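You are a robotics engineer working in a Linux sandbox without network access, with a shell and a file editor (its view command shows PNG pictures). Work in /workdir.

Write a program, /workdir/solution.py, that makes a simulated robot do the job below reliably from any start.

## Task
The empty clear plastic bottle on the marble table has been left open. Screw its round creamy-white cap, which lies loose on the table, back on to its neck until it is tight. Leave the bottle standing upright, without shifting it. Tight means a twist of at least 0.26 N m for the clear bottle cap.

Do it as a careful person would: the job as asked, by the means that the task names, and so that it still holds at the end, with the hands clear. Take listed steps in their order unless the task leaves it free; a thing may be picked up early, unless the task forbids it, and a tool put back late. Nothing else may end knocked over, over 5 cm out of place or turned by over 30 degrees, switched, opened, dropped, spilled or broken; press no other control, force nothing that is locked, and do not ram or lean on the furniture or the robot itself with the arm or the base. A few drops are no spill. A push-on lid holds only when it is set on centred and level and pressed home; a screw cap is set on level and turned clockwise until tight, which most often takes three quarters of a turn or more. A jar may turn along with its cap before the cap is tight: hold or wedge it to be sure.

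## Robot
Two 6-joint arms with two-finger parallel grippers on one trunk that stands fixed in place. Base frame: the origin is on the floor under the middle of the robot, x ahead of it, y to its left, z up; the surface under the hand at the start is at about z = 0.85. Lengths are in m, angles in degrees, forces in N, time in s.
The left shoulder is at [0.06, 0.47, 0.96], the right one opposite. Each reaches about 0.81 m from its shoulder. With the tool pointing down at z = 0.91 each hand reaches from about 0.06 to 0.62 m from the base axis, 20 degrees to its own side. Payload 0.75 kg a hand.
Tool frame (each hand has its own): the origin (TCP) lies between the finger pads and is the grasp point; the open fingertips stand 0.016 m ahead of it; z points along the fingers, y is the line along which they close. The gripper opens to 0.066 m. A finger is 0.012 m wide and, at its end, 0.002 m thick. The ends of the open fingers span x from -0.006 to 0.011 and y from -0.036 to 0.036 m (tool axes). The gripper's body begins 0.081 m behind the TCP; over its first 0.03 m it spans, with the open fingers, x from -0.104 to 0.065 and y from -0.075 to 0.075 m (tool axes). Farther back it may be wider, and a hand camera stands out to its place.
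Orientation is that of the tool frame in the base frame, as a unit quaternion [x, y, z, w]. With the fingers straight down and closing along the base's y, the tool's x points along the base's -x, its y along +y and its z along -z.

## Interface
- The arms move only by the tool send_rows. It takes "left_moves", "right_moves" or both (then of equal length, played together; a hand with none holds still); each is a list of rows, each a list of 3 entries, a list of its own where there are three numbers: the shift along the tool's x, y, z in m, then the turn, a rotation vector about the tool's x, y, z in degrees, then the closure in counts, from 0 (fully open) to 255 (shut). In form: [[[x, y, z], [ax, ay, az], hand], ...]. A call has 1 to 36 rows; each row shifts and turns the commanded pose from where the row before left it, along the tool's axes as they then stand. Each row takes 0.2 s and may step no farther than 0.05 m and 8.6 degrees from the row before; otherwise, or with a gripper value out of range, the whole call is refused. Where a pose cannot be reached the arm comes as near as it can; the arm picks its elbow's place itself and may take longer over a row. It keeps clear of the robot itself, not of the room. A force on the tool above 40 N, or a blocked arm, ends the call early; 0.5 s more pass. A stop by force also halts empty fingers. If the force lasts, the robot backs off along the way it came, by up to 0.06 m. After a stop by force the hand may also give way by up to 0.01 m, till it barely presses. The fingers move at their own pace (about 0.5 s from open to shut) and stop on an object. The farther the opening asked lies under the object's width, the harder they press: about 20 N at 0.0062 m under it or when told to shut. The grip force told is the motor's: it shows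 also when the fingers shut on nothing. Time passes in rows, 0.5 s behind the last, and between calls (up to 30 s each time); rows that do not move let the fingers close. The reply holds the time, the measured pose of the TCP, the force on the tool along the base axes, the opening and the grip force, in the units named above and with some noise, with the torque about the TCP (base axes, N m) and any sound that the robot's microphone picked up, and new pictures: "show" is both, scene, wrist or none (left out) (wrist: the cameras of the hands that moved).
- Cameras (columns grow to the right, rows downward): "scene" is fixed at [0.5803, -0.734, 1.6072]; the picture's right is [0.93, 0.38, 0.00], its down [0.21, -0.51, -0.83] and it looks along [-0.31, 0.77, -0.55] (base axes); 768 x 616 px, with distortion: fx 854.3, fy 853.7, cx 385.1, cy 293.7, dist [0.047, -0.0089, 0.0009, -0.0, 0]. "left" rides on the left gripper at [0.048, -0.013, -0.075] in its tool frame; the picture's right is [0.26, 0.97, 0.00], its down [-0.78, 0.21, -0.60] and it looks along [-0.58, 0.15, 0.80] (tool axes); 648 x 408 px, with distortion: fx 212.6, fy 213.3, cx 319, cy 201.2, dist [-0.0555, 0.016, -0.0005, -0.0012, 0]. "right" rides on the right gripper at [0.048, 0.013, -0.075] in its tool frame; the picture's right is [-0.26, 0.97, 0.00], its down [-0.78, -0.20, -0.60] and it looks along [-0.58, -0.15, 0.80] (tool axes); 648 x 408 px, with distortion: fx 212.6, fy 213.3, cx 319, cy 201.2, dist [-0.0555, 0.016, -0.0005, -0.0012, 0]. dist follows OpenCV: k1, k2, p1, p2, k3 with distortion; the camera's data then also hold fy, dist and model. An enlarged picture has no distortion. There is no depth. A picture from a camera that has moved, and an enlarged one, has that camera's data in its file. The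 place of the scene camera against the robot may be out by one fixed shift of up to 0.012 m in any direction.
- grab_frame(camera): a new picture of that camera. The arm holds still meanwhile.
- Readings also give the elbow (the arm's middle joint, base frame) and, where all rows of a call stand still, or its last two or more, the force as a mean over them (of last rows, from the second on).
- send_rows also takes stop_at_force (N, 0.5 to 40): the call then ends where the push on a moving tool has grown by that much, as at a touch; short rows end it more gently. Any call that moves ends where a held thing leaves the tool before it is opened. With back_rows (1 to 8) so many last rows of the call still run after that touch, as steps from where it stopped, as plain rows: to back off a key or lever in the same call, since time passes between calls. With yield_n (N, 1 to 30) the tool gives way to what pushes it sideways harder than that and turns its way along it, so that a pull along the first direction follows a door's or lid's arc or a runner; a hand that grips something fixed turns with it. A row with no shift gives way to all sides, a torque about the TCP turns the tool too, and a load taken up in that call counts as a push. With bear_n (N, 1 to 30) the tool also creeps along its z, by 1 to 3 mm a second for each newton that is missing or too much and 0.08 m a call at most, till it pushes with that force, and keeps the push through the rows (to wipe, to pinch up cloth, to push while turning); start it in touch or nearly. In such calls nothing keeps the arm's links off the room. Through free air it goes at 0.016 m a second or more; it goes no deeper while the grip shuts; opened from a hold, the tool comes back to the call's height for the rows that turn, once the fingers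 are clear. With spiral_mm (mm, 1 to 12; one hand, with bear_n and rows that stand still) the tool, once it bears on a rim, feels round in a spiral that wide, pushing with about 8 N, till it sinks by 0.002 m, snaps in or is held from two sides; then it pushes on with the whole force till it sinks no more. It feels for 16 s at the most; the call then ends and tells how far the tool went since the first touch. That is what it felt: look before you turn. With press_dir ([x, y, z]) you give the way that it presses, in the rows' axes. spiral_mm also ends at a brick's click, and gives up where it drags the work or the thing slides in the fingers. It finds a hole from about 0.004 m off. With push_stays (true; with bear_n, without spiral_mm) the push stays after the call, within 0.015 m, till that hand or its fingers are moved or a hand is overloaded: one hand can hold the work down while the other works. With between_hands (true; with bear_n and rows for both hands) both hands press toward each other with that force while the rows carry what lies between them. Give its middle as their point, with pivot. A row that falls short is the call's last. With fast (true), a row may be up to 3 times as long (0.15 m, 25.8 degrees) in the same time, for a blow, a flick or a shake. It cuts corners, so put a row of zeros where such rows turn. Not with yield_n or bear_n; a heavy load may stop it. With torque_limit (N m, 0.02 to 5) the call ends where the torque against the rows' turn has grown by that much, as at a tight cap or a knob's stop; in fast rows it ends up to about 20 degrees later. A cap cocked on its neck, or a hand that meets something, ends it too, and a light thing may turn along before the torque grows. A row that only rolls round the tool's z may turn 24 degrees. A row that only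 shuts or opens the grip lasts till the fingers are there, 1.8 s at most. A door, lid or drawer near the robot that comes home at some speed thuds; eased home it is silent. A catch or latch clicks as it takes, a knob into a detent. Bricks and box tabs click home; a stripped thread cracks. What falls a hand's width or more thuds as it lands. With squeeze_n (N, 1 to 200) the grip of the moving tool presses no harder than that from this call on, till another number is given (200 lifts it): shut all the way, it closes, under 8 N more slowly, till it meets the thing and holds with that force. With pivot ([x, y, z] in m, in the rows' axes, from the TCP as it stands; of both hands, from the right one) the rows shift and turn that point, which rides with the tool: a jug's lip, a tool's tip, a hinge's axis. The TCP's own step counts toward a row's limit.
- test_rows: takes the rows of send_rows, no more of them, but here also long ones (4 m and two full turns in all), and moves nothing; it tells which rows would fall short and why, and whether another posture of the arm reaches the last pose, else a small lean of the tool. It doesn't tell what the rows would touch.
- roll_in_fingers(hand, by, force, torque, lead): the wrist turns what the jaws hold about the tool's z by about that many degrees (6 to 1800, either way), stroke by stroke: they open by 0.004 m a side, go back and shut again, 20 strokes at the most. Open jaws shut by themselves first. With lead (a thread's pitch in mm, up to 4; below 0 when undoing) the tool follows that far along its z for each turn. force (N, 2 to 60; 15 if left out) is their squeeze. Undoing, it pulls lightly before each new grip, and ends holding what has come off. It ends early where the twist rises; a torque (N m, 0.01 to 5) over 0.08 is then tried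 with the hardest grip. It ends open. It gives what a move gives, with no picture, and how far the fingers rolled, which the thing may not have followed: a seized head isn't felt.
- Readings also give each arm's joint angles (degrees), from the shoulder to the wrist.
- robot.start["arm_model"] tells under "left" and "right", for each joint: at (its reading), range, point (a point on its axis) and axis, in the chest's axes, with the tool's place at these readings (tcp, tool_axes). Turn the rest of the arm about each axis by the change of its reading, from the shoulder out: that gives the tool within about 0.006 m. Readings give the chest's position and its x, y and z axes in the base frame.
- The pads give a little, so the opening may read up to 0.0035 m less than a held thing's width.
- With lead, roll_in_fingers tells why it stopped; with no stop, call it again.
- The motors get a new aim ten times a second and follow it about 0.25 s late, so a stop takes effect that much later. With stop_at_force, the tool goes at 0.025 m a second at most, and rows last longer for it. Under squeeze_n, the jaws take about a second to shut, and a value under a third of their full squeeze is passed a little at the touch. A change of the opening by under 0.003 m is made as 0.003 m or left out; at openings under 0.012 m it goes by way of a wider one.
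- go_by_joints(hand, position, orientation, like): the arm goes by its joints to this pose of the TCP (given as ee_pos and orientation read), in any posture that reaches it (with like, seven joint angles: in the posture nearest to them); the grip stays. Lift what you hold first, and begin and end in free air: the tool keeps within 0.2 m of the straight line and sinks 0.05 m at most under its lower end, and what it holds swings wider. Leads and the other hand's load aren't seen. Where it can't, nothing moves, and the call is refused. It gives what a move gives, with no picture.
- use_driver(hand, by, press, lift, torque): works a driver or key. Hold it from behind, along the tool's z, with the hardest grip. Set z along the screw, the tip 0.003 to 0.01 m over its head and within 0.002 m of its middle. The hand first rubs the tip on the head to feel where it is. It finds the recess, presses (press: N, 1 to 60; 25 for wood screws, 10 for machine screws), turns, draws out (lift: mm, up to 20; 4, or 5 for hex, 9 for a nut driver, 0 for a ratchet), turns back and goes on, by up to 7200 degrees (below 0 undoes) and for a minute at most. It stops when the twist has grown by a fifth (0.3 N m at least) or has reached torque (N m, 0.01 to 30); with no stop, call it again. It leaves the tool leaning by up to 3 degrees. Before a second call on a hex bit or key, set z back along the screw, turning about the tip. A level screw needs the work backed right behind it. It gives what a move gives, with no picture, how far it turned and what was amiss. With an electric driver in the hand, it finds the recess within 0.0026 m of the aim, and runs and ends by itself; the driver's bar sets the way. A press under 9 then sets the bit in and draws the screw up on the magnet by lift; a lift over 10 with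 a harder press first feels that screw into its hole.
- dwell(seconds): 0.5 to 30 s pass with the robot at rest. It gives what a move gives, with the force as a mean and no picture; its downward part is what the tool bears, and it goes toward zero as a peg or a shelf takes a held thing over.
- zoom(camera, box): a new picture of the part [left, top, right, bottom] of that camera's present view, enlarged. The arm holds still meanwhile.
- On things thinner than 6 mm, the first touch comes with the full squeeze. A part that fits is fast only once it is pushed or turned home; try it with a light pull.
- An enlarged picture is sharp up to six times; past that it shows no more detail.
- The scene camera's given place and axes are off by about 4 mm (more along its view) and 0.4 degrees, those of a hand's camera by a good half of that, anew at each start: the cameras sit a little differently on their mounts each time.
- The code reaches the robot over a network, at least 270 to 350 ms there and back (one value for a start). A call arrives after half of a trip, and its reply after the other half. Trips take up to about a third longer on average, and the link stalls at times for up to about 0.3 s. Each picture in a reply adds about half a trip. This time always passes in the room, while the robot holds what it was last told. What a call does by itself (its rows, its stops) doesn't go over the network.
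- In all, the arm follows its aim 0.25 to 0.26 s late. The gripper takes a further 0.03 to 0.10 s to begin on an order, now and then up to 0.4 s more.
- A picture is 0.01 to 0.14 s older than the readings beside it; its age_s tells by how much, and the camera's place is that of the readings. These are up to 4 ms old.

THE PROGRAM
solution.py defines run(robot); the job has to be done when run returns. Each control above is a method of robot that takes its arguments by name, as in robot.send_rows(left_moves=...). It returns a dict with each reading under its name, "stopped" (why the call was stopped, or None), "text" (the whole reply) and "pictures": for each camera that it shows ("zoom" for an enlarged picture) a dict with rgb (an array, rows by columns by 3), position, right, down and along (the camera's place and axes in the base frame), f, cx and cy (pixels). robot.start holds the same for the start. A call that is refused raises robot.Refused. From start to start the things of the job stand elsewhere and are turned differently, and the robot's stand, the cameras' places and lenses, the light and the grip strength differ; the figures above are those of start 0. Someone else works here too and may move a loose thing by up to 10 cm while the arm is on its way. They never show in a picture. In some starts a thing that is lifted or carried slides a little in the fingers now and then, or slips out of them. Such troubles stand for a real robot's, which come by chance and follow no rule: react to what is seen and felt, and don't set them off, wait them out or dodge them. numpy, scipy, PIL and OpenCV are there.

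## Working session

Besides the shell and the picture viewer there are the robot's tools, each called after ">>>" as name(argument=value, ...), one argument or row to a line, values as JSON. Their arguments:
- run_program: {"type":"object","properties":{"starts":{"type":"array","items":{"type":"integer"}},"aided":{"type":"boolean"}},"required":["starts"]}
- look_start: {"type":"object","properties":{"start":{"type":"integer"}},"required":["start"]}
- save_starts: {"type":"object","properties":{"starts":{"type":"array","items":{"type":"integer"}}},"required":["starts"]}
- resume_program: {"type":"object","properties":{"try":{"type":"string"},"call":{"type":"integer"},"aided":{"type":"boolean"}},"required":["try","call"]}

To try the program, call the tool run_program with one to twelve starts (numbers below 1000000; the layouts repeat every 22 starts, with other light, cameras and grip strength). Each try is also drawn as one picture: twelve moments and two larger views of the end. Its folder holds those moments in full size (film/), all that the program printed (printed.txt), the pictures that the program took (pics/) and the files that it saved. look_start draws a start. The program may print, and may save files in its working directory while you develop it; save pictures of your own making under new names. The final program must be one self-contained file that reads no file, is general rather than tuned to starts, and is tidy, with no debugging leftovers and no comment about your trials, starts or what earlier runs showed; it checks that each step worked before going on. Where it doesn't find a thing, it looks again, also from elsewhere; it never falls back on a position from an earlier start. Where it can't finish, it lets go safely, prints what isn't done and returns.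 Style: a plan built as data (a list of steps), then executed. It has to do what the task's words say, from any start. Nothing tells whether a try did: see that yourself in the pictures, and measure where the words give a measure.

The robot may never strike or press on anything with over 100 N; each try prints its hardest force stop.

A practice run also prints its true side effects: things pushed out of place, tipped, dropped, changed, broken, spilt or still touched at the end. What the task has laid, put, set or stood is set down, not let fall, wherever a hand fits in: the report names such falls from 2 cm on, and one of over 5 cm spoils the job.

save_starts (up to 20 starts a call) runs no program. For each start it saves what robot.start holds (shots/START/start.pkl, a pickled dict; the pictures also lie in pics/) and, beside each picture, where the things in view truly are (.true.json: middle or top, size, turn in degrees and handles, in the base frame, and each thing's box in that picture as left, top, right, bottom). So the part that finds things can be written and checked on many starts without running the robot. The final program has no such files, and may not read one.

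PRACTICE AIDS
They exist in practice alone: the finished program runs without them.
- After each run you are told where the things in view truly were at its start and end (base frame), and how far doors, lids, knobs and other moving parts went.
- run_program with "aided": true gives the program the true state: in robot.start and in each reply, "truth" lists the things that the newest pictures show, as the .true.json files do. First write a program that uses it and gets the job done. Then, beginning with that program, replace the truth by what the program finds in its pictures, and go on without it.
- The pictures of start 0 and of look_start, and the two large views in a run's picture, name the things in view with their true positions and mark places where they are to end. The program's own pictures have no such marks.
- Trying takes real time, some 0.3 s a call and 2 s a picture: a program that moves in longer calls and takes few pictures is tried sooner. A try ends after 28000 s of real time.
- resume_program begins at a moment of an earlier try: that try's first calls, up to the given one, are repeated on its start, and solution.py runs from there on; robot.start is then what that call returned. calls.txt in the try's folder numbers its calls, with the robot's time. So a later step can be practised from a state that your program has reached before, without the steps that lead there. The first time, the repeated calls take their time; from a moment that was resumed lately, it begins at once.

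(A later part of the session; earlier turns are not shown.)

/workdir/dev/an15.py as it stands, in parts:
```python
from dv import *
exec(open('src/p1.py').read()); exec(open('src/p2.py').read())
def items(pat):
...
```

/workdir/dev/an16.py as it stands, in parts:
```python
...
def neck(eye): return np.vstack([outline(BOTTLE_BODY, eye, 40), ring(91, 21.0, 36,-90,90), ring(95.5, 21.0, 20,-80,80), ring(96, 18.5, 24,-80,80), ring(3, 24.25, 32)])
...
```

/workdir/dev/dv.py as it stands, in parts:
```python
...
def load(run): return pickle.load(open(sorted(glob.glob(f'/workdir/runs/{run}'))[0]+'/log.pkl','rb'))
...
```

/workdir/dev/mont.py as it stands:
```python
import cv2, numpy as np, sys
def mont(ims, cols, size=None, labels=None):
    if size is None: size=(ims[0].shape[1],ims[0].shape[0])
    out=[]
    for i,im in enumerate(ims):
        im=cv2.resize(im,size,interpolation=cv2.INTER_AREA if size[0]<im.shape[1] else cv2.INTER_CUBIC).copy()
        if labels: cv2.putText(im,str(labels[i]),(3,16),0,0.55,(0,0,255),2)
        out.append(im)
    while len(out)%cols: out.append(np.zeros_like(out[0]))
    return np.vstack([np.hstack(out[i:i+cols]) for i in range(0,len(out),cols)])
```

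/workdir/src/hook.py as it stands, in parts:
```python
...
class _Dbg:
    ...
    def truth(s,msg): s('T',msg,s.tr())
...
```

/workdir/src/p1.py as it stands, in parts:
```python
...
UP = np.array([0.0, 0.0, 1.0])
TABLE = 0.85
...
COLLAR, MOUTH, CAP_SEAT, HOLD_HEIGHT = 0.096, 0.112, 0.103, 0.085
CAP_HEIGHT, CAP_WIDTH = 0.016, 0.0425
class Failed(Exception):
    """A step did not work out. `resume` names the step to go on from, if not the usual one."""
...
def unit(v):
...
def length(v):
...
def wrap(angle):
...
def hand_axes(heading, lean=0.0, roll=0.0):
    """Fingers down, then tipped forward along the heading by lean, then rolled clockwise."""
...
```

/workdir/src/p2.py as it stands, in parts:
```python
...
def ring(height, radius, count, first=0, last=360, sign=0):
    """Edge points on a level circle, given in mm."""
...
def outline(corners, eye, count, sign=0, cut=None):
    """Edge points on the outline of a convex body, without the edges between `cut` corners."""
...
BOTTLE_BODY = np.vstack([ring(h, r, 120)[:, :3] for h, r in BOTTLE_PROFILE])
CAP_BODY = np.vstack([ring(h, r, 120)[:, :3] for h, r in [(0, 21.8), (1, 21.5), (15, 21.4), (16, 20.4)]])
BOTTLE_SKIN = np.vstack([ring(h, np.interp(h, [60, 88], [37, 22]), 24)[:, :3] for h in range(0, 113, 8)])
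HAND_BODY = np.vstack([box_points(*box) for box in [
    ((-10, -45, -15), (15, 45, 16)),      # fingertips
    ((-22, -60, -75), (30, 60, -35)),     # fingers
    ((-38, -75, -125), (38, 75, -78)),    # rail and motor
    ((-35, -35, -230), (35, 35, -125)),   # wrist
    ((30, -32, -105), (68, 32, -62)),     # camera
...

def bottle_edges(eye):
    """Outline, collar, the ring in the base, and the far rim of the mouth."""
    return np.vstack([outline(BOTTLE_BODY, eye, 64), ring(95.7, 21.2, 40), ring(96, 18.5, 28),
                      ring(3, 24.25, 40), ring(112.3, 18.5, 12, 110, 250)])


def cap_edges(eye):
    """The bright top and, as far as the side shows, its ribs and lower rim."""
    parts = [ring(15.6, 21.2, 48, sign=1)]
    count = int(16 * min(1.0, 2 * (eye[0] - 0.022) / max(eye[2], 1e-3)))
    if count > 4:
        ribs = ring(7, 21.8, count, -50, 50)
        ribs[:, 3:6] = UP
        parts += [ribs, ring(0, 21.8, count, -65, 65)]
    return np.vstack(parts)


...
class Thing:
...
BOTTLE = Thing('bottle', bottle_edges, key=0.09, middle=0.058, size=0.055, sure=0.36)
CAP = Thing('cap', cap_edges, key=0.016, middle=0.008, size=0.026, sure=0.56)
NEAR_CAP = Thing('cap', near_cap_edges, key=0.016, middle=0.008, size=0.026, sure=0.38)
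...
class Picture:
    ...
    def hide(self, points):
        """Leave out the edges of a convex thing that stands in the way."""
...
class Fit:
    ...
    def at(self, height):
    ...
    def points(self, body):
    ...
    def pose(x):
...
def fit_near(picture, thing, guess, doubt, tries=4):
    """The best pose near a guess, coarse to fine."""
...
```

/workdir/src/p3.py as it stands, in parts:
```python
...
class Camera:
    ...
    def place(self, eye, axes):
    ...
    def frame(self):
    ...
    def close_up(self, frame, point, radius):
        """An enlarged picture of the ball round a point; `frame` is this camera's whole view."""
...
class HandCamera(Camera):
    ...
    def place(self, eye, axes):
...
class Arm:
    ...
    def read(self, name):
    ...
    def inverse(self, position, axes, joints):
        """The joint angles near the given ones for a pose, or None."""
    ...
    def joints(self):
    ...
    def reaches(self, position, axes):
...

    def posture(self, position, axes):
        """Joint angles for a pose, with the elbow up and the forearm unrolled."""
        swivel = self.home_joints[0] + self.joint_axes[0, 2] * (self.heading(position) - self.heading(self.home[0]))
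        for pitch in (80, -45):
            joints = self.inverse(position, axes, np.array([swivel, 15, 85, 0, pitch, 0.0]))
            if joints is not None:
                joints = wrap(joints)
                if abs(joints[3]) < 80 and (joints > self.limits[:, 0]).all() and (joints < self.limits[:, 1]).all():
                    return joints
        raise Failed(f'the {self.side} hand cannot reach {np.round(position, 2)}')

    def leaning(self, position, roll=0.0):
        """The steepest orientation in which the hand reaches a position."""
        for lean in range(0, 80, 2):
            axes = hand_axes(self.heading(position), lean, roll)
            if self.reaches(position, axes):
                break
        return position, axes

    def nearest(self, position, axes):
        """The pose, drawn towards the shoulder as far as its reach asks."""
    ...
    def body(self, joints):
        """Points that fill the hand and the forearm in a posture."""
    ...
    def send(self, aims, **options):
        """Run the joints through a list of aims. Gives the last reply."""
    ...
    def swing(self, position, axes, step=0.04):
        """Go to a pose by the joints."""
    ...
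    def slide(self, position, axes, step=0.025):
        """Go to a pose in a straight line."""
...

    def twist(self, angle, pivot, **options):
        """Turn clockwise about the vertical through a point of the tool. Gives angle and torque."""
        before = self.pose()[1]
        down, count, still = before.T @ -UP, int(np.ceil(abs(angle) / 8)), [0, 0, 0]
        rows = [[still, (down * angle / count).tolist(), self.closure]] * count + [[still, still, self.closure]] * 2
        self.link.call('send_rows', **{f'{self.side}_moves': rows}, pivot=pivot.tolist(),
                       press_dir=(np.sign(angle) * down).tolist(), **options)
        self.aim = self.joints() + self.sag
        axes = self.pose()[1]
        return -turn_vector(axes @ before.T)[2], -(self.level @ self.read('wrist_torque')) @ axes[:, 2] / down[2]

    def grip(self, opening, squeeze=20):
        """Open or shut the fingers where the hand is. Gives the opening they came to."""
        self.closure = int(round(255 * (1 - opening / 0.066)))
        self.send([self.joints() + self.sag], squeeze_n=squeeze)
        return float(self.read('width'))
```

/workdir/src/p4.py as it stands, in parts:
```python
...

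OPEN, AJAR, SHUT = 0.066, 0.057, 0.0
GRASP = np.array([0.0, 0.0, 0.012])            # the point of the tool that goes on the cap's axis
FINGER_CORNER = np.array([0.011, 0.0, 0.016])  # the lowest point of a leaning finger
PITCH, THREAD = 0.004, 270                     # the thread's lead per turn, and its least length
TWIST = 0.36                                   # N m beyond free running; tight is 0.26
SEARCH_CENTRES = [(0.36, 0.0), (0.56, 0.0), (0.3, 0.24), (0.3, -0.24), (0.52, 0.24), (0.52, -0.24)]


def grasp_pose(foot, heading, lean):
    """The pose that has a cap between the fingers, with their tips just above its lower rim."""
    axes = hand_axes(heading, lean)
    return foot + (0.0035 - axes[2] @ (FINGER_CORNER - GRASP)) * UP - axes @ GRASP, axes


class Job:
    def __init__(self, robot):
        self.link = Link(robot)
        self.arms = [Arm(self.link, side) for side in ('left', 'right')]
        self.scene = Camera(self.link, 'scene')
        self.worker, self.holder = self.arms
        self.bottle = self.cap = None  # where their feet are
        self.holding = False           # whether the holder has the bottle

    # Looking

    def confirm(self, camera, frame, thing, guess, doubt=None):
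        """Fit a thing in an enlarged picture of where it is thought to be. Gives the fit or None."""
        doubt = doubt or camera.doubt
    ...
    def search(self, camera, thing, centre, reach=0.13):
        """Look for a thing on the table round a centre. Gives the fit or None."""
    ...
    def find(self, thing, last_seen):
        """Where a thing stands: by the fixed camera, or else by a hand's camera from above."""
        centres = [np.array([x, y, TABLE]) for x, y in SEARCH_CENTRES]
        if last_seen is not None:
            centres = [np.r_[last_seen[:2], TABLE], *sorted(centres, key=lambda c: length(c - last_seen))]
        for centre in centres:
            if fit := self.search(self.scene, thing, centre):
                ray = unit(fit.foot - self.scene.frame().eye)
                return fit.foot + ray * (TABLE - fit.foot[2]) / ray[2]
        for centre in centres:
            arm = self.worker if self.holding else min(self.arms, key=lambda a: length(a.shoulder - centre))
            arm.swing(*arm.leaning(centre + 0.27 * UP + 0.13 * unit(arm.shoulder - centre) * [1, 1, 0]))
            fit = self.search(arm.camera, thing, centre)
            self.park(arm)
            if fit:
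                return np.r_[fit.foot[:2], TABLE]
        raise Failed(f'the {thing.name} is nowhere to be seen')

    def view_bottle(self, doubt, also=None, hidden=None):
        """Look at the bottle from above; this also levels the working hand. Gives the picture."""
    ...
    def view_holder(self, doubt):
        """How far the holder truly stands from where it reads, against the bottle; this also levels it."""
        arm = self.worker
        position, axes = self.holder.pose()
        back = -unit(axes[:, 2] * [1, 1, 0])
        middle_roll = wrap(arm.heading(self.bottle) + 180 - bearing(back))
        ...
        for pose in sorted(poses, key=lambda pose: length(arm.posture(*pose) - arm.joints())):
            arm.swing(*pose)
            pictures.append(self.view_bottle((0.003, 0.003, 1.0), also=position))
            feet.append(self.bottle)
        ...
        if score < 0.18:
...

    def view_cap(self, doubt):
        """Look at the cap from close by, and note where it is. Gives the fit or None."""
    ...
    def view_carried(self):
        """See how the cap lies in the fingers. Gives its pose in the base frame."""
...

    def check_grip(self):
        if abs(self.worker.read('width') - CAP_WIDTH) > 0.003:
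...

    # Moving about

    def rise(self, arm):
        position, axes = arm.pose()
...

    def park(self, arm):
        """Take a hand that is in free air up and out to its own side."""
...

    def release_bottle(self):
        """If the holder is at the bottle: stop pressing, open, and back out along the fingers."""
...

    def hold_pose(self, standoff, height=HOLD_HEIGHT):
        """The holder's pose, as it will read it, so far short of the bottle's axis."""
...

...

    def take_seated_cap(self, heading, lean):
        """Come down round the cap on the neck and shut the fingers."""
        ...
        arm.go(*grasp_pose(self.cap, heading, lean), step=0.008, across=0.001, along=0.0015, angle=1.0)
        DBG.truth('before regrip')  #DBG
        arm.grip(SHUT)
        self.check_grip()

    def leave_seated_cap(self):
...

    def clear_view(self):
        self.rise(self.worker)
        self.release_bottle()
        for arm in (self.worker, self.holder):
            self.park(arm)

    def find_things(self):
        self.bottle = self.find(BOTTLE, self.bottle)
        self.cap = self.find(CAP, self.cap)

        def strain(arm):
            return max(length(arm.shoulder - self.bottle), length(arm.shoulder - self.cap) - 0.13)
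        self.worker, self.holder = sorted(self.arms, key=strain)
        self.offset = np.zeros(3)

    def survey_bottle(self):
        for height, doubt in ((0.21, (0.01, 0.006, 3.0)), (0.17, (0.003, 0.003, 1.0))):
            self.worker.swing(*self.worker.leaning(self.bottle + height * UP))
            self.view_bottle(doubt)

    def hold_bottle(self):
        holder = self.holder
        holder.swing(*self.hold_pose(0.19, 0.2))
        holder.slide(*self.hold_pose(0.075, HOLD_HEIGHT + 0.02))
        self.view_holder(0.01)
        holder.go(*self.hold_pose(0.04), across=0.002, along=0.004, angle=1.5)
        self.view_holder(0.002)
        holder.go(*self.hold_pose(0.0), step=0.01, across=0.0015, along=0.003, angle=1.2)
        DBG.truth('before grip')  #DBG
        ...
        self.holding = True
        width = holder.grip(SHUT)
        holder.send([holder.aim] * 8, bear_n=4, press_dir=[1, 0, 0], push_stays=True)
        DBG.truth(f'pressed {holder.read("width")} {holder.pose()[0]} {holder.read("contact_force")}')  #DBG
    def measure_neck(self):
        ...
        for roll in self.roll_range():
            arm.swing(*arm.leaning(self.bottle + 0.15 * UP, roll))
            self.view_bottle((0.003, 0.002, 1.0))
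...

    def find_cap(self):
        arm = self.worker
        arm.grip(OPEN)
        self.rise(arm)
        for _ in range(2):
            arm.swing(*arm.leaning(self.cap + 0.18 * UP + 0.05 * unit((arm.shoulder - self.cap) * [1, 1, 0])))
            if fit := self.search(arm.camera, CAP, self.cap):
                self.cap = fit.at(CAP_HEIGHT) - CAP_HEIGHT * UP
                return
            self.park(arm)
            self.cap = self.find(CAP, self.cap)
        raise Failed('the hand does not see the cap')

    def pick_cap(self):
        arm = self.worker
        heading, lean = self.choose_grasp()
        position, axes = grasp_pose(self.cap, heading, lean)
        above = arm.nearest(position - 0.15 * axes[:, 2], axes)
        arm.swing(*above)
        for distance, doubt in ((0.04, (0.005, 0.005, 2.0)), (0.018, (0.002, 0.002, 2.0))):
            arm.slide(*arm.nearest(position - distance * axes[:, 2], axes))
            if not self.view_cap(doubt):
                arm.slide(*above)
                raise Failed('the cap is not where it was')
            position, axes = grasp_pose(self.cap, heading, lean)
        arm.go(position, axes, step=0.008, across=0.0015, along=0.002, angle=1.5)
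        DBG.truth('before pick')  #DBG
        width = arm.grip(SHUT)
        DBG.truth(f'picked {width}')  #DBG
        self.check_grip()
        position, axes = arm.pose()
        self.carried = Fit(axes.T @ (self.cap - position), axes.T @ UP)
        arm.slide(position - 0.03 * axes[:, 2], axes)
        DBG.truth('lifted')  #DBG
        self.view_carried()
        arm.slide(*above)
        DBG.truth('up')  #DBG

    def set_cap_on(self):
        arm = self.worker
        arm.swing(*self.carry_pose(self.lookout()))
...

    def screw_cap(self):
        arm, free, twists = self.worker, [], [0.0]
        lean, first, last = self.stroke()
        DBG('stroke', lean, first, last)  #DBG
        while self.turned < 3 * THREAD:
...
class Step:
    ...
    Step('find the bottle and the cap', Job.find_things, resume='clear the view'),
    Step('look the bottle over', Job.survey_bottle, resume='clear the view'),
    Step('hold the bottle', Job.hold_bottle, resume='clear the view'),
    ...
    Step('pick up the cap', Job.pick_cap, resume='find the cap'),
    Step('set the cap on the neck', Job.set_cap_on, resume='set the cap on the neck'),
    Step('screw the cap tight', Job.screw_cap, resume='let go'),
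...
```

```bash
cd /workdir; python - <<'E'
s=open('src/p2.py').read()
old=s[s.index('def bottle_edges'):s.index('def cap_edges')]
new='''def bottle_edges(eye):
    """Outline, collar, the ring in the base, and the far rim of the mouth."""
    return np.vstack([outline(BOTTLE_BODY, eye, 64), ring(91, 21, 28, -85, 85), ring(95.7, 21, 36),
                      ring(96, 18.5, 20, -80, 80), ring(3, 24.25, 40), ring(112.3, 18.55, 14, 105, 255)])


def neck_edges(eye):
    """What a cap over the mouth leaves in view of the bottle: above all, the near side of its collar."""
    return np.vstack([outline(BOTTLE_BODY, eye, 40), ring(91, 21, 36, -90, 90), ring(95.5, 21, 20, -80, 80),
                      ring(96, 18.5, 24, -80, 80), ring(3, 24.25, 32)])


'''
s=s.replace(old,new)
s=s.replace("CAP = Thing('cap', cap_edges","NECK = Thing('bottle', neck_edges, key=0.09, middle=0.07, size=0.045, sure=0.2)\nCAP = Thing('cap', cap_edges",1)
open('src/p2.py','w').write(s)

s=open('src/p4.py').read()
def rep(a,b,new):
    global s
    i=s.index(a); j=s.index(b,i); s=s[:i]+new+s[j:]
rep('OPEN, AJAR','class Job','''OPEN, AJAR, SHUT = 0.066, 0.057, 0.0
GRASP = np.array([0.0, 0.0, 0.012])            # the point of the tool that goes on the cap's axis to turn it
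PINCH = np.array([0.002, 0.0, 0.012])          # and to carry it
FINGER_CORNER = np.array([0.011, 0.0, 0.016])  # the lowest point of a leaning finger
THREAD = 270                                   # the least turn from seated to tight
TWIST = 0.36                                   # N m beyond free running; tight is 0.26
SEARCH_CENTRES = [(0.36, 0.0), (0.56, 0.0), (0.3, 0.24), (0.3, -0.24), (0.52, 0.24), (0.52, -0.24)]


def grasp_pose(foot, heading, lean, point=GRASP, clearance=0.0035):
    """The pose that has a cap between the fingers, with their tips just above its lower rim."""
    axes = hand_axes(heading, lean)
    return foot + (clearance - axes[2] @ (FINGER_CORNER - point)) * UP - axes @ point, axes


def pinch_pose(foot, heading, lean):
    return grasp_pose(foot, heading, lean, PINCH, clearance=0.002)


''')
s=s.replace("""        self.holding = False           # whether the holder has the bottle
""","""        self.holding = False           # whether the holder has the bottle
        self.offset = np.zeros(3)      # the holder's true place less the one it reads
        self.carried = None            # the cap's pose in the tool frame, while it is carried
        self.picked_at = None          # the pose in which the cap was taken from the table
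        self.turned = 0.0              # how far the cap has been turned on the neck
""")
rep('    def check_grip','    # Moving about','''    def view_neck(self):
        """See the neck under the carried cap. Gives the way from the middle of the mouth to that of the cap's rim."""
        cap, camera, guess = self.view_carried(), self.worker.camera, Fit(self.bottle, UP)
        picture = camera.close_up(camera.frame(), guess.at(NECK.middle), NECK.size)
        picture.hide(cap.points(CAP_BODY))
        fit = fit_near(picture, NECK, guess, (0.003, 0.001, 0.5), tries=8)
        DBG.fit(picture, NECK, fit, 'neck')  #DBG
        if fit.score < NECK.sure:
            raise Failed('the neck is not to be seen under the cap')
        self.bottle = fit.at(CAP_SEAT) - CAP_SEAT * UP
        miss = cap.at(CAP_HEIGHT / 2) - self.bottle - (MOUTH + CAP_HEIGHT / 2) * UP
        DBG.truth(f'miss {(miss * 1000).round(1)} piv {np.degrees(np.arcsin(self.carried.axis[0])):.0f} ')  #DBG
        return miss

    def has_cap(self):
        return self.worker.closure == 255 and abs(self.worker.read('width') - CAP_WIDTH) < 0.003

    def check_grip(self):
        if not self.has_cap():
            raise Failed('the cap is not in the fingers', resume='find the cap')

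''')
rep('    def hold_pose','    def take_seated_cap','''    def put_cap_back(self):
        """Empty the working hand: a cap that it still carries goes back to where it lay."""
        arm = self.worker
        if self.carried and self.has_cap():
            position, axes = self.picked_at
            above = arm.nearest(position - 0.15 * axes[:, 2], axes)
            self.rise(arm)
            arm.swing(*above)
            arm.slide(position + 0.012 * UP, axes)
            arm.press(seconds=4)
            arm.grip(OPEN)
            arm.slide(*above)
        elif arm.closure:
            arm.grip(OPEN)
        self.carried = None

    def hold_pose(self, standoff, height=HOLD_HEIGHT):
        """The holder's pose, as it will read it, so far short of the bottle's axis."""
        axes = hand_axes(self.holder.heading(self.bottle), 88)
        return self.bottle + height * UP - standoff * unit(axes[:, 2] * [1, 1, 0]) - self.offset, axes

    def lookout(self):
        """Where the carried cap leaves the hand's camera a view of the neck."""
        return self.bottle + (MOUTH + 0.03) * UP + 0.025 * unit((self.bottle - self.worker.shoulder) * [1, 1, 0])

    def carry_pose(self, foot):
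        """The pose that holds the carried cap level at a place."""
        lean = np.degrees(np.arctan2(-self.carried.axis[0], -self.carried.axis[2]))
        for more in range(0, 40, 2):
            axes = hand_axes(self.worker.heading(self.bottle), lean + more)
            position = foot + CAP_HEIGHT / 2 * UP - axes @ self.carried.at(CAP_HEIGHT / 2)
            if self.worker.reaches(position, axes):
                break
        return position, axes

    def choose_grasp(self, holder_joints):
        """Cost, heading and lean of a steep grasp that reaches cap and neck and keeps clear of bottle and holder."""
        arm, found = self.worker, []
        others = cKDTree(np.vstack([self.bottle + BOTTLE_SKIN, self.offset + self.holder.body(holder_joints)]))
        options = [(lean + abs(swivel) / 8, arm.heading(self.cap) - swivel, lean)
                   for lean in range(0, 40, 3) for swivel in range(-160, 161, 20)]
        for cost, heading, lean in sorted(options):
            position, axes = pinch_pose(self.cap, heading, lean)
            way_in = [(position - back * axes[:, 2], axes) for back in (0, 0.03)]
            if all(arm.reaches(*pose) for pose in [*way_in, pinch_pose(self.lookout(), arm.heading(self.bottle), lean)]):
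                try:
                    room = min(others.query(arm.body(arm.posture(*pose)))[0].min() for pose in way_in)
                except Failed:
                    continue
                if room > 0.008:
                    found.append((cost + 3000 * max(0.022 - room, 0), heading, lean))
                if room > 0.022:
                    break
        if not found:
            raise Failed(f'the {arm.side} hand cannot get at the cap', resume='clear the view')
        DBG('grasp', arm.side, np.round(min(found), 1), round(arm.heading(self.cap)))  #DBG
        return min(found)

    def roll_range(self):
        """The rolls that keep the working hand's camera mount away from the holder's."""
        return (-165, -5) if self.worker.side == 'left' else (5, 165)

    def stroke(self):
        """Lean, and first and last heading, of a stroke: a roll, or a leaning hand's swing round the neck."""
        arm, above = self.worker, self.bottle + (CAP_SEAT + 0.016) * UP
        for lean in range(0, 50, 2):
            ends = arm.heading(above) - np.array((-40, 40) if lean else self.roll_range())
            if all(arm.reaches(*grasp_pose(above, heading, lean)) for heading in ends):
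                return lean, *ends
        raise Failed('the hand does not reach round the neck')

''')
s=s.replace("""        DBG.truth('before regrip')  #DBG
        arm.grip(SHUT)""","""        DBG.truth('before regrip')  #DBG
        arm.grip(SHUT)""")
rep('    def clear_view','    def survey_bottle','''    def clear_view(self):
        self.put_cap_back()
        self.rise(self.worker)
        self.release_bottle()
        for arm in (self.worker, self.holder):
            self.park(arm)

    def find_things(self):
        self.bottle = self.find(BOTTLE, self.bottle)
        self.cap = self.find(CAP, self.cap)

    def choose_hands(self):
        """Give the cap to the hand that has to lean the least for it."""
        self.offset, choices = np.zeros(3), []
        for self.worker, self.holder in (self.arms, self.arms[::-1]):
            try:
                self.holder.posture(*self.hold_pose(0.075))
                grasp_cost = self.choose_grasp(self.holder.posture(*self.hold_pose(0.0)))[0]
                lean = self.stroke()[0]
            except Failed:
                continue
            choices.append((grasp_cost + lean + 10 * bool(lean), self.worker, self.holder))
        DBG('hands', [(round(c[0]), c[1].side) for c in choices])  #DBG
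        if not choices:
            raise Failed('neither hand can get at the cap while the other holds the bottle')
        _, self.worker, self.holder = min(choices, key=lambda choice: choice[0])

''')
s=s.replace("width = holder.grip(SHUT)\n        holder.send([holder.aim] * 8, bear_n=4, press_dir=[1, 0, 0], push_stays=True)","holder.grip(SHUT, squeeze=20)\n        holder.send([holder.aim] * 8, bear_n=4, press_dir=[1, 0, 0], push_stays=True)")
rep('    def find_cap','    def screw_cap','''    def find_cap(self):
        arm = self.worker
        self.put_cap_back()
        self.rise(arm)
        for _ in range(2):
            arm.swing(*arm.leaning(self.cap + 0.18 * UP + 0.05 * unit((arm.shoulder - self.cap) * [1, 1, 0])))
            if fit := self.search(arm.camera, CAP, self.cap):
                self.cap = fit.at(CAP_HEIGHT) - CAP_HEIGHT * UP
                return
            self.park(arm)
            self.cap = self.find(CAP, self.cap)
        raise Failed('the hand does not see the cap')

    def pick_cap(self):
        arm = self.worker
        _, heading, lean = self.choose_grasp(self.holder.joints())
        position, axes = pinch_pose(self.cap, heading, lean)
        above = arm.nearest(position - 0.15 * axes[:, 2], axes)
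        arm.swing(*above)
        for distance, doubt in ((0.04, (0.005, 0.005, 2.0)), (0.018, (0.002, 0.002, 2.0))):
            arm.slide(*arm.nearest(position - distance * axes[:, 2], axes))
            if not self.view_cap(doubt):
                arm.slide(*above)
                raise Failed('the cap is not where it was')
            position, axes = pinch_pose(self.cap, heading, lean)
        arm.go(position, axes, step=0.008, across=0.0015, along=0.0015, angle=1.5)
        DBG.truth('before pick')  #DBG
        arm.grip(SHUT)
        DBG.truth(f'picked {arm.read("width")} {arm.read("grip_force")}')  #DBG
        self.check_grip()
        position, axes = self.picked_at = arm.pose()
        self.carried = Fit(axes.T @ (self.cap - position), axes.T @ UP)
        arm.slide(position - 0.03 * axes[:, 2], axes)
        DBG.truth('lifted')  #DBG
        self.view_carried()
        arm.slide(*above)
        DBG.truth('up')  #DBG

    def set_cap_on(self):
        """Centre the cap over the mouth by sight and lower it; where it stays on the rim, feel for the way on."""
        arm = self.worker
        arm.swing(*self.carry_pose(self.lookout()))
        DBG.truth('over')  #DBG
        self.view_bottle((0.004, 0.004, 1.5), hidden=self.view_carried().points(CAP_BODY))
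        for _ in range(5):
            position, axes = self.carry_pose(self.bottle + (MOUTH + 0.004) * UP)
            for _ in range(4):
                arm.go(position, axes, step=0.01)
                miss = self.view_neck()
                position = arm.pose()[0] - miss + 0.004 * UP
                if length(miss[:2]) < 0.0012:
                    break
            arm.slide(position - 0.009 * UP, axes, step=0.002)
            DBG('down')  #DBG
            miss = self.view_neck()
            if miss[2] < -0.003:
                arm.press(seconds=2.4)
            elif length(miss[:2]) < 0.0035:
                DBG('spiral')  #DBG
                arm.press(seconds=2, spiral_mm=3)
            if self.view_neck()[2] < CAP_SEAT - MOUTH + 0.003:
                position, axes = arm.pose()
                self.cap, self.carried, self.turned = position + axes @ self.carried.foot, None, 0.0
                self.leave_seated_cap()
                DBG.truth('released')  #DBG
                arm.level = self.neck_level
                return
            arm.slide(position + 0.005 * UP, axes, step=0.005)
        raise Failed('the cap does not go over the neck')

''')
s=s.replace("""    Step('look the bottle over'""","""    Step('choose the hands', Job.choose_hands, resume='clear the view'),
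    Step('look the bottle over'""")
s=s.replace("Job.set_cap_on, resume='set the cap on the neck'","Job.set_cap_on, resume='find the cap'")
open('src/p4.py','w').write(s)

s=open('src/p3.py').read()
s=s.replace('''    def twist(self''','''    def press(self, seconds, **options):
        """Bear down lightly."""
        self.send([self.aim] * round(seconds / 0.2), bear_n=4, press_dir=(self.pose()[1].T @ -UP).tolist(), **options)

    def twist(self''').replace("def grip(self, opening, squeeze=20)","def grip(self, opening, squeeze=40)")
open('src/p3.py','w').write(s)
E
cat > dev/mc.py <<'E'
from dv import *
import json
for f in 'p1 p2 p3 p4'.split(): exec(open(f'src/{f}.py').read())
class D:
    def __call__(s,*a): s.last=a
DBG=D()
class R: pass
lay={}
for d in glob.glob('shots/*'):
    n=int(d.split('/')[1]); T=json.load(open(d+'/pics/000_scene.true.json')); T=T if isinstance(T,list) else T.get('things',T)
    g={o['name']:np.array(o['centre']) for o in T}; lay.setdefault(n%22,(g['clear bottle']*[1,1,0]+[0,0,.85],g['clear bottle cap']*[1,1,0]+[0,0,.85]))
r=R(); r.start=pickle.load(open('shots/3/start.pkl','rb')); job=Job(r); rng=np.random.default_rng(int(sys.argv[1]))
def go(b,c):
    job.bottle,job.cap=b,c
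    try: job.choose_hands(); return DBG.last[1]
    except Failed: return None
if sys.argv[1]=='0':
    for n in sorted(lay): t=time.time(); print(n,lay[n][0][:2],lay[n][1][:2],go(*lay[n]),round(time.time()-t,1))
else:
    N=0;bad=[];costs=[]
    while N<int(sys.argv[2]):
        b,c=[v.copy() for v in lay[rng.integers(22)]]; a=rng.uniform(0,6.283); v=rng.uniform(.04,.1)*np.array([np.cos(a),np.sin(a),0]); k=rng.integers(2)
        if k: b+=v
        else: c+=v
        if length(b-c)<0.075 or b[0]<0.25 or b[0]>0.47 or c[0]>0.54: continue
        N+=1; x=go(b,c)
        if x is None: print('bad',k,b[:2],c[:2],round(length(b-c),3))
        else: costs.append(min(x)[0])
    print(np.percentile(costs,[10,50,75,90,99]))
E
python dev/mc.py 0 & python dev/mc.py 1 80; wait
```

```text
0 [0.27  0.092] [0.47 0.06] [(3, 'left'), (57, 'right')] 0.0
1 [ 0.268 -0.018] [ 0.47 -0.04] [(21, 'left'), (6, 'right')] 0.0
2 [ 0.288 -0.084] [0.47 0.06] [(54, 'left'), (27, 'right')] 0.0
3 [ 0.425 -0.131] [ 0.52 -0.04] None 0.3
4 [0.365 0.073] [0.47 0.06] [(35, 'left'), (95, 'right')] 0.5
5 [ 0.354 -0.072] [ 0.47 -0.04] [(68, 'left'), (59, 'right')] 0.4
6 [0.372 0.06 ] [0.52 0.01] [(32, 'left'), (66, 'right')] 0.1
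7 [ 0.313 -0.14 ] [ 0.52 -0.04] [(15, 'right')] 0.0
8 [ 0.251 -0.014] [0.47 0.01] [(12, 'left'), (15, 'right')] 0.0
9 [ 0.281 -0.053] [0.47 0.06] [(38, 'left'), (27, 'right')] 0.0
10 [0.357 0.051] [0.47 0.01] [(64, 'left'), (56, 'right')] 0.3
11 [ 0.354 -0.112] [ 0.47 -0.04] [(87, 'left'), (63, 'right')] 0.5
12 [0.287 0.007] [0.47 0.06] [(3, 'left'), (27, 'right')] 0.0
13 [0.336 0.031] [0.52 0.01] [(21, 'left'), (44, 'right')] 0.0
14 [ 0.326 -0.063] [0.52 0.01] [(54, 'left'), (24, 'right')] 0.0
15 [ 0.306 -0.032] [0.47 0.01] [(31, 'left'), (15, 'right')] 0.0
16 [ 0.402 -0.127] [0.47 0.01] None 0.3
17 [ 0.338 -0.158] [ 0.52 -0.04] [(15, 'right')] 0.0
18 [ 0.402 -0.084] [0.47 0.06] [(87, 'left')] 0.1
19 [0.302 0.01 ] [0.47 0.01] [(12, 'left'), (15, 'right')] 0.0
20 [0.395 0.004] [0.47 0.11] [(40, 'left')] 0.0
21 [ 0.412 -0.172] [ 0.52 -0.04] [(71, 'right')] 0.3
bad 1 [ 0.3906 -0.1986] [0.47 0.01] 0.223
bad 1 [ 0.3831 -0.1209] [ 0.47 -0.04] 0.119
bad 1 [ 0.4523 -0.1161] [ 0.52 -0.04] 0.102
bad 0 [ 0.425 -0.131] [0.5365 0.0146] 0.183
bad 0 [ 0.425 -0.131] [0.4912 0.0288] 0.173
bad 1 [ 0.4385 -0.2174] [ 0.52 -0.04] 0.195
bad 1 [0.4098 0.1325] [0.47 0.01] 0.137
bad 0 [ 0.402 -0.127] [0.539  0.0587] 0.231
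bad 0 [ 0.412 -0.172] [ 0.4743 -0.0006] 0.182
bad 0 [ 0.425 -0.131] [ 0.4755 -0.0303] 0.113
bad 1 [ 0.4578 -0.152 ] [ 0.52 -0.04] 0.128
[ 2.8 15.  46.  58.4 87. ]
```

```bash
cd /workdir; python - <<'E'
s=open('src/p4.py').read()
def rep(a,b,new):
    global s
    i=s.index(a); j=s.index(b,i); s=s[:i]+new+s[j:]
rep('    def choose_grasp','    def roll_range','''    # Choosing grasps and hands

    def best_grasp(self, arm, foot, leans, room, others=()):
        """Cost, heading and lean of a steep grasp that keeps so much room round the bottle and other points."""
        obstacles, found = cKDTree(np.vstack([self.bottle + BOTTLE_SKIN, *others])), []
        options = [(lean + abs(swivel) / 8, arm.heading(foot) - swivel, lean)
                   for lean in leans for swivel in range(-160, 161, 10)]
        for cost, heading, lean in sorted(options):
            position, axes = pinch_pose(foot, heading, lean)
            way_in = [(position - back * axes[:, 2], axes) for back in (0, 0.03)]
            if not all(arm.reaches(*pose) for pose in way_in):
                continue
            free = min(obstacles.query(at + HAND_BODY @ axes.T)[0].min() for at, _ in way_in)
            if free > room and (joints := arm.posture_for(position, axes)) is not None:
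                free = min(free, obstacles.query(arm.body(joints))[0].min())
                if free > room:
                    found.append((cost + 2000 * max(0.024 - free, 0), heading, lean))
                if free > 0.024:
                    break
        return min(found, default=None)

    def working_grasp(self, foot, holder_joints, room):
        """The best grasp beside the holder in which the working hand also reaches over the bottle."""
        arm = self.worker
        leans = [lean for lean in LEANS if arm.reaches(*pinch_pose(self.lookout(), arm.heading(self.bottle), lean))]
        return self.best_grasp(arm, foot, leans, room, [self.offset + self.holder.body(holder_joints)])

    def share_out(self, foot):
        """Give a cap that lies there to the hand that has to lean less. Gives the cost, or None if neither will do."""
        self.offset, choices = np.zeros(3), []
        for self.worker, self.holder in (self.arms, self.arms[::-1]):
            holder_joints, stroke = self.holder.posture_for(*self.hold_pose(0.0)), self.stroke()
            if holder_joints is not None and stroke and (grasp := self.working_grasp(foot, holder_joints, self.room)):
                choices.append((grasp[0] + stroke[0] + 10 * bool(stroke[0]), self.worker, self.holder))
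        if not choices:
            return None
        cost, self.worker, self.holder = min(choices, key=lambda choice: choice[0])
        return cost

    def better_place(self):
        """A hand, and its grasps here and there, that takes the cap to a place from which the job can be done."""
        fetches = [(grasp, arm) for arm in self.arms if (grasp := self.best_grasp(arm, self.cap, LEANS, 0.008))]
        places = [np.array([x, y, TABLE]) for x in (0.28, 0.33, 0.38) for y in np.arange(-0.32, 0.33, 0.04)]
        for (_, heading, lean), arm in sorted(fetches, key=lambda fetch: fetch[0]):
            for place in sorted(places, key=lambda place: length(place - self.bottle)):
                if (length(place - self.bottle) > 0.14 and (setting := self.best_grasp(arm, place, [lean], 0.024))
                        and self.share_out(place) is not None):
                    return arm, (heading, lean), place, setting[1:]
        raise Failed('neither hand can get at the cap')

''')
s=s.replace("""                return lean, *ends
        raise Failed('the hand does not reach round the neck')
""","""                return lean, *ends
        return None
""")
s=s.replace("SEARCH_CENTRES = [","LEANS = range(0, 40, 3)\nSEARCH_CENTRES = [")
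s=s.replace("        self.carried = None            #","        self.room = 0.012              # how much room a grasp beside the holder is planned with\n        self.carried = None            #")
open('src/p4.py','w').write(s)
s=open('src/p3.py').read()
rep('    def posture(self','    def leaning','''    def posture_for(self, position, axes):
        """Joint angles for a pose, with the elbow up and the forearm unrolled, or None."""
        swivel = self.home_joints[0] + self.joint_axes[0, 2] * (self.heading(position) - self.heading(self.home[0]))
        for pitch in (80, -45):
            joints = self.inverse(position, axes, np.array([swivel, 15, 85, 0, pitch, 0.0]))
            if joints is not None:
                joints = wrap(joints)
                if abs(joints[3]) < 80 and (joints > self.limits[:, 0]).all() and (joints < self.limits[:, 1]).all():
                    return joints
        return None

    def posture(self, position, axes):
        joints = self.posture_for(position, axes)
        if joints is None:
            raise Failed(f'the {self.side} hand cannot reach {np.round(position, 2)}')
        return joints

''')
open('src/p3.py','w').write(s)
s=open('dev/mc.py').read()
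rep('def go(','if sys.argv','''def go(b,c):
    job.bottle,job.cap=b,c; x=job.share_out(c)
    if x is not None: return 'direct',round(x),job.worker.side,job.stroke()[0]
    fs=[job.best_grasp(a,c,LEANS,0.008) for a in job.arms]; fs=[f and (round(f[0]),f[2]) for f in fs]
    try: a,g,p,s=job.better_place(); return 'staged',round(job.share_out(p)),job.worker.side,job.stroke()[0],a.side,fs,p[:2]
    except Failed: return 'bad',fs,[ (setattr(job,'worker',a),job.stroke())[1] for a in job.arms]
''')
s=s[:s.index("        N+=1; x=go")]+'''        N+=1; x=go(b,c)
        if x[0]!='direct': print(k,b[:2],c[:2],round(length(b-c),3),x)
        else: costs.append(x[1])
    print(np.percentile(costs,[10,50,75,90,99]))
'''
open('dev/mc.py','w').write(s)
E
python dev/mc.py 0 > /tmp/a & python dev/mc.py 1 100; wait; cat /tmp/a
```

```text
1 [ 0.3906 -0.1986] [0.47 0.01] 0.223 ('staged', 2, 'right', 0, 'right', [(12, 12), (15, 15)], array([ 0.28, -0.32]))
1 [ 0.3831 -0.1209] [ 0.47 -0.04] 0.119 ('staged', 4, 'right', 0, 'right', [(23, 21), (24, 6)], array([ 0.28, -0.24]))
1 [ 0.4523 -0.1161] [ 0.52 -0.04] 0.102 ('staged', 30, 'right', 0, 'left', [(40, 36), None], array([ 0.28, -0.12]))
0 [ 0.425 -0.131] [0.5365 0.0146] 0.183 ('staged', 38, 'right', 0, 'left', [(24, 24), (30, 30)], array([ 0.28, -0.12]))
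0 [ 0.425 -0.131] [0.4912 0.0288] 0.173 ('staged', 58, 'right', 0, 'left', [(12, 12), (24, 24)], array([ 0.28, -0.08]))
1 [ 0.4385 -0.2174] [ 0.52 -0.04] 0.195 ('staged', 2, 'right', 0, 'right', [(30, 30), (15, 15)], array([ 0.33, -0.32]))
1 [0.4098 0.1325] [0.47 0.01] 0.137 ('staged', 17, 'left', 0, 'left', [(18, 12), (15, 15)], array([0.28, 0.2 ]))
0 [ 0.402 -0.127] [0.539  0.0587] 0.231 ('staged', 17, 'right', 0, 'right', [(15, 15), (39, 39)], array([ 0.28, -0.2 ]))
0 [ 0.412 -0.172] [ 0.4743 -0.0006] 0.182 ('staged', 64, 'right', 0, 'left', [(15, 15), (15, 15)], array([ 0.28, -0.12]))
0 [ 0.425 -0.131] [ 0.4755 -0.0303] 0.113 ('staged', 38, 'right', 0, 'left', [(22, 21), (48, 18)], array([ 0.28, -0.12]))
1 [ 0.4578 -0.152 ] [ 0.52 -0.04] 0.128 ('staged', 28, 'right', 0, 'left', [(30, 30), (37, 15)], array([ 0.28, -0.16]))
1 [ 0.3574 -0.1444] [0.47 0.06] 0.233 ('staged', 1, 'right', 0, 'right', [(3, 3), (27, 27)], array([ 0.28, -0.28]))
1 [0.4429 0.0233] [0.52 0.01] 0.078 ('bad', [None, None], [(16, np.float64(-9.398720450832684), np.float64(-89.39872045083268)), (28, np.float64(92.19144359683771), np.float64(12.191443596837715))])
[ 3.  18.  40.5 54.8 87. ]
0 [0.27  0.092] [0.47 0.06] ('direct', 3, 'left', 0) 0.0
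1 [ 0.268 -0.018] [ 0.47 -0.04] ('direct', 6, 'right', 0) 0.0
2 [ 0.288 -0.084] [0.47 0.06] ('direct', 28, 'right', 0) 0.0
3 [ 0.425 -0.131] [ 0.52 -0.04] ('staged', 38, 'right', 0, 'left', [(30, 30), (36, 15)], array([ 0.28, -0.12])) 2.0
4 [0.365 0.073] [0.47 0.06] ('direct', 38, 'left', 0) 0.5
5 [ 0.354 -0.072] [ 0.47 -0.04] ('direct', 48, 'right', 0) 0.5
6 [0.372 0.06 ] [0.52 0.01] ('direct', 35, 'left', 0) 0.2
7 [ 0.313 -0.14 ] [ 0.52 -0.04] ('direct', 15, 'right', 0) 0.0
8 [ 0.251 -0.014] [0.47 0.01] ('direct', 12, 'left', 0) 0.0
9 [ 0.281 -0.053] [0.47 0.06] ('direct', 27, 'right', 0) 0.0
10 [0.357 0.051] [0.47 0.01] ('direct', 54, 'left', 0) 0.3
11 [ 0.354 -0.112] [ 0.47 -0.04] ('direct', 46, 'right', 0) 0.4
12 [0.287 0.007] [0.47 0.06] ('direct', 3, 'left', 0) 0.0
13 [0.336 0.031] [0.52 0.01] ('direct', 21, 'left', 0) 0.0
14 [ 0.326 -0.063] [0.52 0.01] ('direct', 24, 'right', 0) 0.0
15 [ 0.306 -0.032] [0.47 0.01] ('direct', 15, 'right', 0) 0.0
16 [ 0.402 -0.127] [0.47 0.01] ('staged', 17, 'right', 0, 'right', [(12, 12), (15, 15)], array([ 0.28, -0.2 ])) 6.0
17 [ 0.338 -0.158] [ 0.52 -0.04] ('direct', 15, 'right', 0) 0.0
18 [ 0.402 -0.084] [0.47 0.06] ('direct', 87, 'left', 38) 0.1
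19 [0.302 0.01 ] [0.47 0.01] ('direct', 12, 'left', 0) 0.0
20 [0.395 0.004] [0.47 0.11] ('direct', 40, 'left', 12) 0.0
21 [ 0.412 -0.172] [ 0.52 -0.04] ('staged', 64, 'right', 0, 'right', [(30, 30), (15, 15)], array([ 0.28, -0.12])) 2.3
```

```bash
cd /workdir; python - <<'E'
s=open('src/p4.py').read()
def rep(a,b,new):
    global s
    i=s.index(a); j=s.index(b,i); s=s[:i]+new+s[j:]
rep('    def better_place','    def roll_range','''    def better_place(self):
        """Where the cap is awkward to fetch beside the holder: a hand, a place and a grasp there to move it with."""
        cost = self.share_out(self.cap)
        DBG('direct', cost, self.worker.side)  #DBG
        if cost < 45:
            return None
        moves = [(cost, None)]
        fetches = [(arm, grasp) for arm in self.arms if (grasp := self.best_grasp(arm, self.cap, LEANS, 0.008))]
        for place in (np.array([x, y, TABLE]) for x in (0.29, 0.35) for y in np.arange(-0.3, 0.31, 0.05)):
            if 0.15 < length(place - self.bottle) < 0.28:
                cost = self.share_out(place)
                for arm, (effort, _, lean) in fetches:
                    if self.best_grasp(arm, place, [lean], 0.024):
                        moves.append((cost + 15 + 0.7 * effort, (arm, place)))
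        DBG('moves', min(moves, key=lambda move: move[0]))  #DBG
        return min(moves, key=lambda move: move[0])[1]

''')
s=s.replace("a hand, a place and a grasp there to move it with","a hand to move it with, and the place")
s=s.replace("Gives the cost, or None if neither will do.","Gives the cost, infinite if neither will do.")
s=s.replace("""        if not choices:
            return None
        cost, self.worker, self.holder = min(choices, key=lambda choice: choice[0])
        return cost""","""        cost, self.worker, self.holder = min(choices, key=lambda choice: choice[0], default=(np.inf, *self.arms))
        return cost""")
rep('    def choose_hands','    def survey_bottle','''    def move_cap(self):
        move = self.better_place()
        if move is None:
            return
        arm, place = move
        self.worker, self.holder = self.arms if arm is self.arms[0] else self.arms[::-1]
        self.survey_bottle()
        self.find_cap()
        leans = [lean for lean in LEANS if arm.reaches(*pinch_pose(place, arm.heading(place), lean))]
        grasp = self.best_grasp(arm, self.cap, leans, 0.005)
        setting = grasp and self.best_grasp(arm, place, grasp[2:], 0.012)
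        if not setting:
            raise Failed(f'the {arm.side} hand cannot move the cap')
        self.take_cap(*grasp[1:])
        self.cap, self.rest = place, pinch_pose(place, *setting[1:])
        self.put_cap_down()
        self.park(arm)

    def choose_hands(self):
        cost = self.share_out(self.cap)
        DBG('hands', cost, self.worker.side)  #DBG
        if cost == np.inf:
            raise Failed('neither hand can get at the cap while the other holds the bottle')

''')
rep('    def put_cap_back','    def hold_pose','''    def over(self, position, axes):
        """The pose from which the working hand comes down to one on the table."""
        return self.worker.nearest(position - 0.15 * axes[:, 2] / -axes[2, 2], axes)

    def take_cap(self, heading, lean):
        """Come down on the cap by sight, pinch it and lift it."""
        arm = self.worker
        position, axes = pinch_pose(self.cap, heading, lean)
        above = self.over(position, axes)
        self.travel(arm, *above)
        for distance, doubt in ((0.04, (0.005, 0.005, 2.0)), (0.018, (0.002, 0.002, 2.0))):
            arm.slide(*arm.nearest(position - distance * axes[:, 2], axes))
            if not self.view_cap(doubt):
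                arm.slide(*above)
                raise Failed('the cap is not where it was')
            position, axes = pinch_pose(self.cap, heading, lean)
        arm.go(position, axes, step=0.008, across=0.0015, along=0.0015, angle=1.5)
        DBG.truth('before pick')  #DBG
        arm.grip(SHUT)
        DBG.truth(f'picked {arm.read("width")} {arm.read("grip_force")}')  #DBG
        self.check_grip()
        position, axes = self.rest = arm.pose()
        self.carried = Fit(axes.T @ (self.cap - position), axes.T @ UP)
        arm.slide(position - 0.03 * axes[:, 2], axes)
        DBG.truth('lifted')  #DBG
        self.view_carried()
        arm.slide(*above)
        DBG.truth('up')  #DBG

    def put_cap_down(self):
        """Empty the working hand: a cap that it carries is set down on the table."""
        arm = self.worker
        if self.carried and self.has_cap():
            position, axes = self.rest
            self.rise(arm, 0.15)
            self.travel(arm, *self.over(position, axes))
            arm.slide(position + 0.018 * UP, axes)
            arm.press(seconds=4)
            DBG.truth('set down')  #DBG
            arm.grip(OPEN)
            arm.slide(*self.over(position, axes))
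        elif arm.closure:
            arm.grip(OPEN)
        self.carried = None

''')
s=s.replace('put_cap_back','put_cap_down').replace("self.picked_at = None          # the pose in which the cap was taken from the table","self.rest = None               # the pose in which that cap can be set down")
rep('    def pick_cap','    def set_cap_on','''    def pick_cap(self):
        grasp = self.working_grasp(self.cap, self.holder.joints(), 0.005)
        DBG('grasp', grasp and np.round(grasp, 1), round(self.worker.heading(self.cap)))  #DBG
        if not grasp:
            self.room += 0.006
            raise Failed('the holding hand is in the way of the cap', resume='clear the view')
        self.take_cap(*grasp[1:])

''')
rep('    def rise','    def release_bottle','''    def rise(self, arm, height=0.2):
        position, axes = arm.pose()
        if position[2] < TABLE + height - 0.01:
            arm.slide(*arm.nearest(np.r_[position[:2], TABLE + height], axes))

    def travel(self, arm, position, axes):
        """Swing a hand to a pose: by a higher way, if the direct one passes near the bottle or the other arm."""
        other, = (a for a in self.arms if a is not arm)
        things = [other.body(other.joints()) + self.offset * (other is self.holder)]
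        obstacles = cKDTree(np.vstack(things + ([] if self.bottle is None else [self.bottle + BOTTLE_SKIN])))
        for height in (0, 0.19, 0.23, 0.27):
            start, end = (arm.nearest(np.r_[p[:2], max(p[2], TABLE + height)], a) if height else (p, a)
                          for p, a in (arm.pose(), (position, axes)))
            way = np.linspace(arm.posture(*start) if height else arm.joints(), arm.posture(*end), 16)
            gaps = [obstacles.query(arm.body(joints))[0].min() for joints in way]
            if min(gaps) > min(0.025, 0.8 * gaps[0], 0.8 * gaps[-1]):
                break
        DBG('travel', arm.side, height, np.round([gaps[0], min(gaps), gaps[-1]], 3))  #DBG
        if height:
            self.rise(arm, height)
        arm.swing(*end)
        if end[0][2] > position[2]:
            arm.slide(position, axes)

    def park(self, arm):
        """Take a hand that is in free air up and out to its own side."""
        self.rise(arm)
        self.travel(arm, *arm.leaning(np.array([0.24, 0.6 * arm.shoulder[1], TABLE + 0.27])))

''')
s=s.replace("arm.swing(*arm.leaning(centre","self.travel(arm, *arm.leaning(centre").replace("            arm.swing(*pose)\n","            self.travel(arm, *pose)\n")
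s=s.replace("self.worker.swing(*self.worker.leaning(self.bottle + height","self.travel(self.worker, *self.worker.leaning(self.bottle + height")
s=s.replace("arm.swing(*arm.leaning(self.bottle + 0.15","self.travel(arm, *arm.leaning(self.bottle + 0.15").replace("arm.swing(*arm.leaning(self.cap + 0.18","self.travel(arm, *arm.leaning(self.cap + 0.18")
s=s.replace("arm.swing(*self.carry_pose(self.lookout()))","self.travel(arm, *self.carry_pose(self.lookout()))")
s=s.replace("    Step('choose the hands'","    Step('move an awkward cap', Job.move_cap, resume='clear the view'),\n    Step('choose the hands'")
s=s.replace("""        lean, first, last = self.stroke()
""","""        lean, first, last = self.stroke()
""")
open('src/p4.py','w').write(s)
s=open('dev/mc.py').read()
rep('def go(','if sys.argv','''def go(b,c):
    job.bottle,job.cap=b,c; x=job.share_out(c); w=job.worker.side; l=job.stroke()
    m=job.better_place()
    if m is None: return 'direct' if x<999 else 'bad',np.round(x),w,l and l[0]
    return 'staged',np.round(x),m[0].side,np.round(job.best_grasp(m[0],c,LEANS,0.008)),m[1][:2],round(job.share_out(m[1])),job.worker.side,job.stroke()[0]
''')
open('dev/mc.py','w').write(s)
E
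grep -n "swing" src/p4.py; python dev/mc.py 0
```

```text
184:        arm.swing(*end)
335:        """Lean, and first and last heading, of a stroke: a roll, or a leaning hand's swing round the neck."""
405:        holder.swing(*self.hold_pose(0.19, 0.2))
0 [0.27  0.092] [0.47 0.06] ('direct', np.float64(3.0), 'left', 0) 0.0
1 [ 0.268 -0.018] [ 0.47 -0.04] ('direct', np.float64(6.0), 'right', 0) 0.0
2 [ 0.288 -0.084] [0.47 0.06] ('direct', np.float64(28.0), 'right', 0) 0.1
3 [ 0.425 -0.131] [ 0.52 -0.04] ('staged', np.float64(inf), 'right', array([36., 43., 15.]), array([ 0.29, -0.3 ]), 0, 'right', 0) 4.7
4 [0.365 0.073] [0.47 0.06] ('direct', np.float64(38.0), 'left', 0) 1.0
5 [ 0.354 -0.072] [ 0.47 -0.04] ('staged', np.float64(48.0), 'right', array([18., 96.,  9.]), array([ 0.29, -0.3 ]), 0, 'right', 0) 2.0
6 [0.372 0.06 ] [0.52 0.01] ('direct', np.float64(35.0), 'left', 0) 0.3
7 [ 0.313 -0.14 ] [ 0.52 -0.04] ('direct', np.float64(15.0), 'right', 0) 0.0
8 [ 0.251 -0.014] [0.47 0.01] ('direct', np.float64(12.0), 'left', 0) 0.0
9 [ 0.281 -0.053] [0.47 0.06] ('direct', np.float64(27.0), 'right', 0) 0.0
10 [0.357 0.051] [0.47 0.01] ('staged', np.float64(54.0), 'left', array([ 31., -98.,  18.]), array([0.29, 0.25]), 3, 'left', 0) 1.7
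11 [ 0.354 -0.112] [ 0.47 -0.04] ('staged', np.float64(46.0), 'right', array([ 6., 46.,  6.]), array([ 0.29, -0.3 ]), 0, 'right', 0) 2.3
12 [0.287 0.007] [0.47 0.06] ('direct', np.float64(3.0), 'left', 0) 0.0
13 [0.336 0.031] [0.52 0.01] ('direct', np.float64(21.0), 'left', 0) 0.0
14 [ 0.326 -0.063] [0.52 0.01] ('direct', np.float64(24.0), 'right', 0) 0.0
15 [ 0.306 -0.032] [0.47 0.01] ('direct', np.float64(15.0), 'right', 0) 0.0
16 [ 0.402 -0.127] [0.47 0.01] ('staged', np.float64(inf), 'right', array([15., 50., 15.]), array([ 0.29, -0.3 ]), 0, 'right', 0) 2.6
17 [ 0.338 -0.158] [ 0.52 -0.04] ('direct', np.float64(15.0), 'right', 0) 0.0
18 [ 0.402 -0.084] [0.47 0.06] ('staged', np.float64(87.0), 'right', array([39., 32., 27.]), array([ 0.29, -0.3 ]), 3, 'right', 0) 1.6
19 [0.302 0.01 ] [0.47 0.01] ('direct', np.float64(12.0), 'left', 0) 0.0
20 [0.395 0.004] [0.47 0.11] ('direct', np.float64(40.0), 'left', 12) 0.0
21 [ 0.412 -0.172] [ 0.52 -0.04] ('staged', np.float64(inf), 'right', array([15., 43., 15.]), array([ 0.29, -0.3 ]), 2, 'right', 0) 3.7
```

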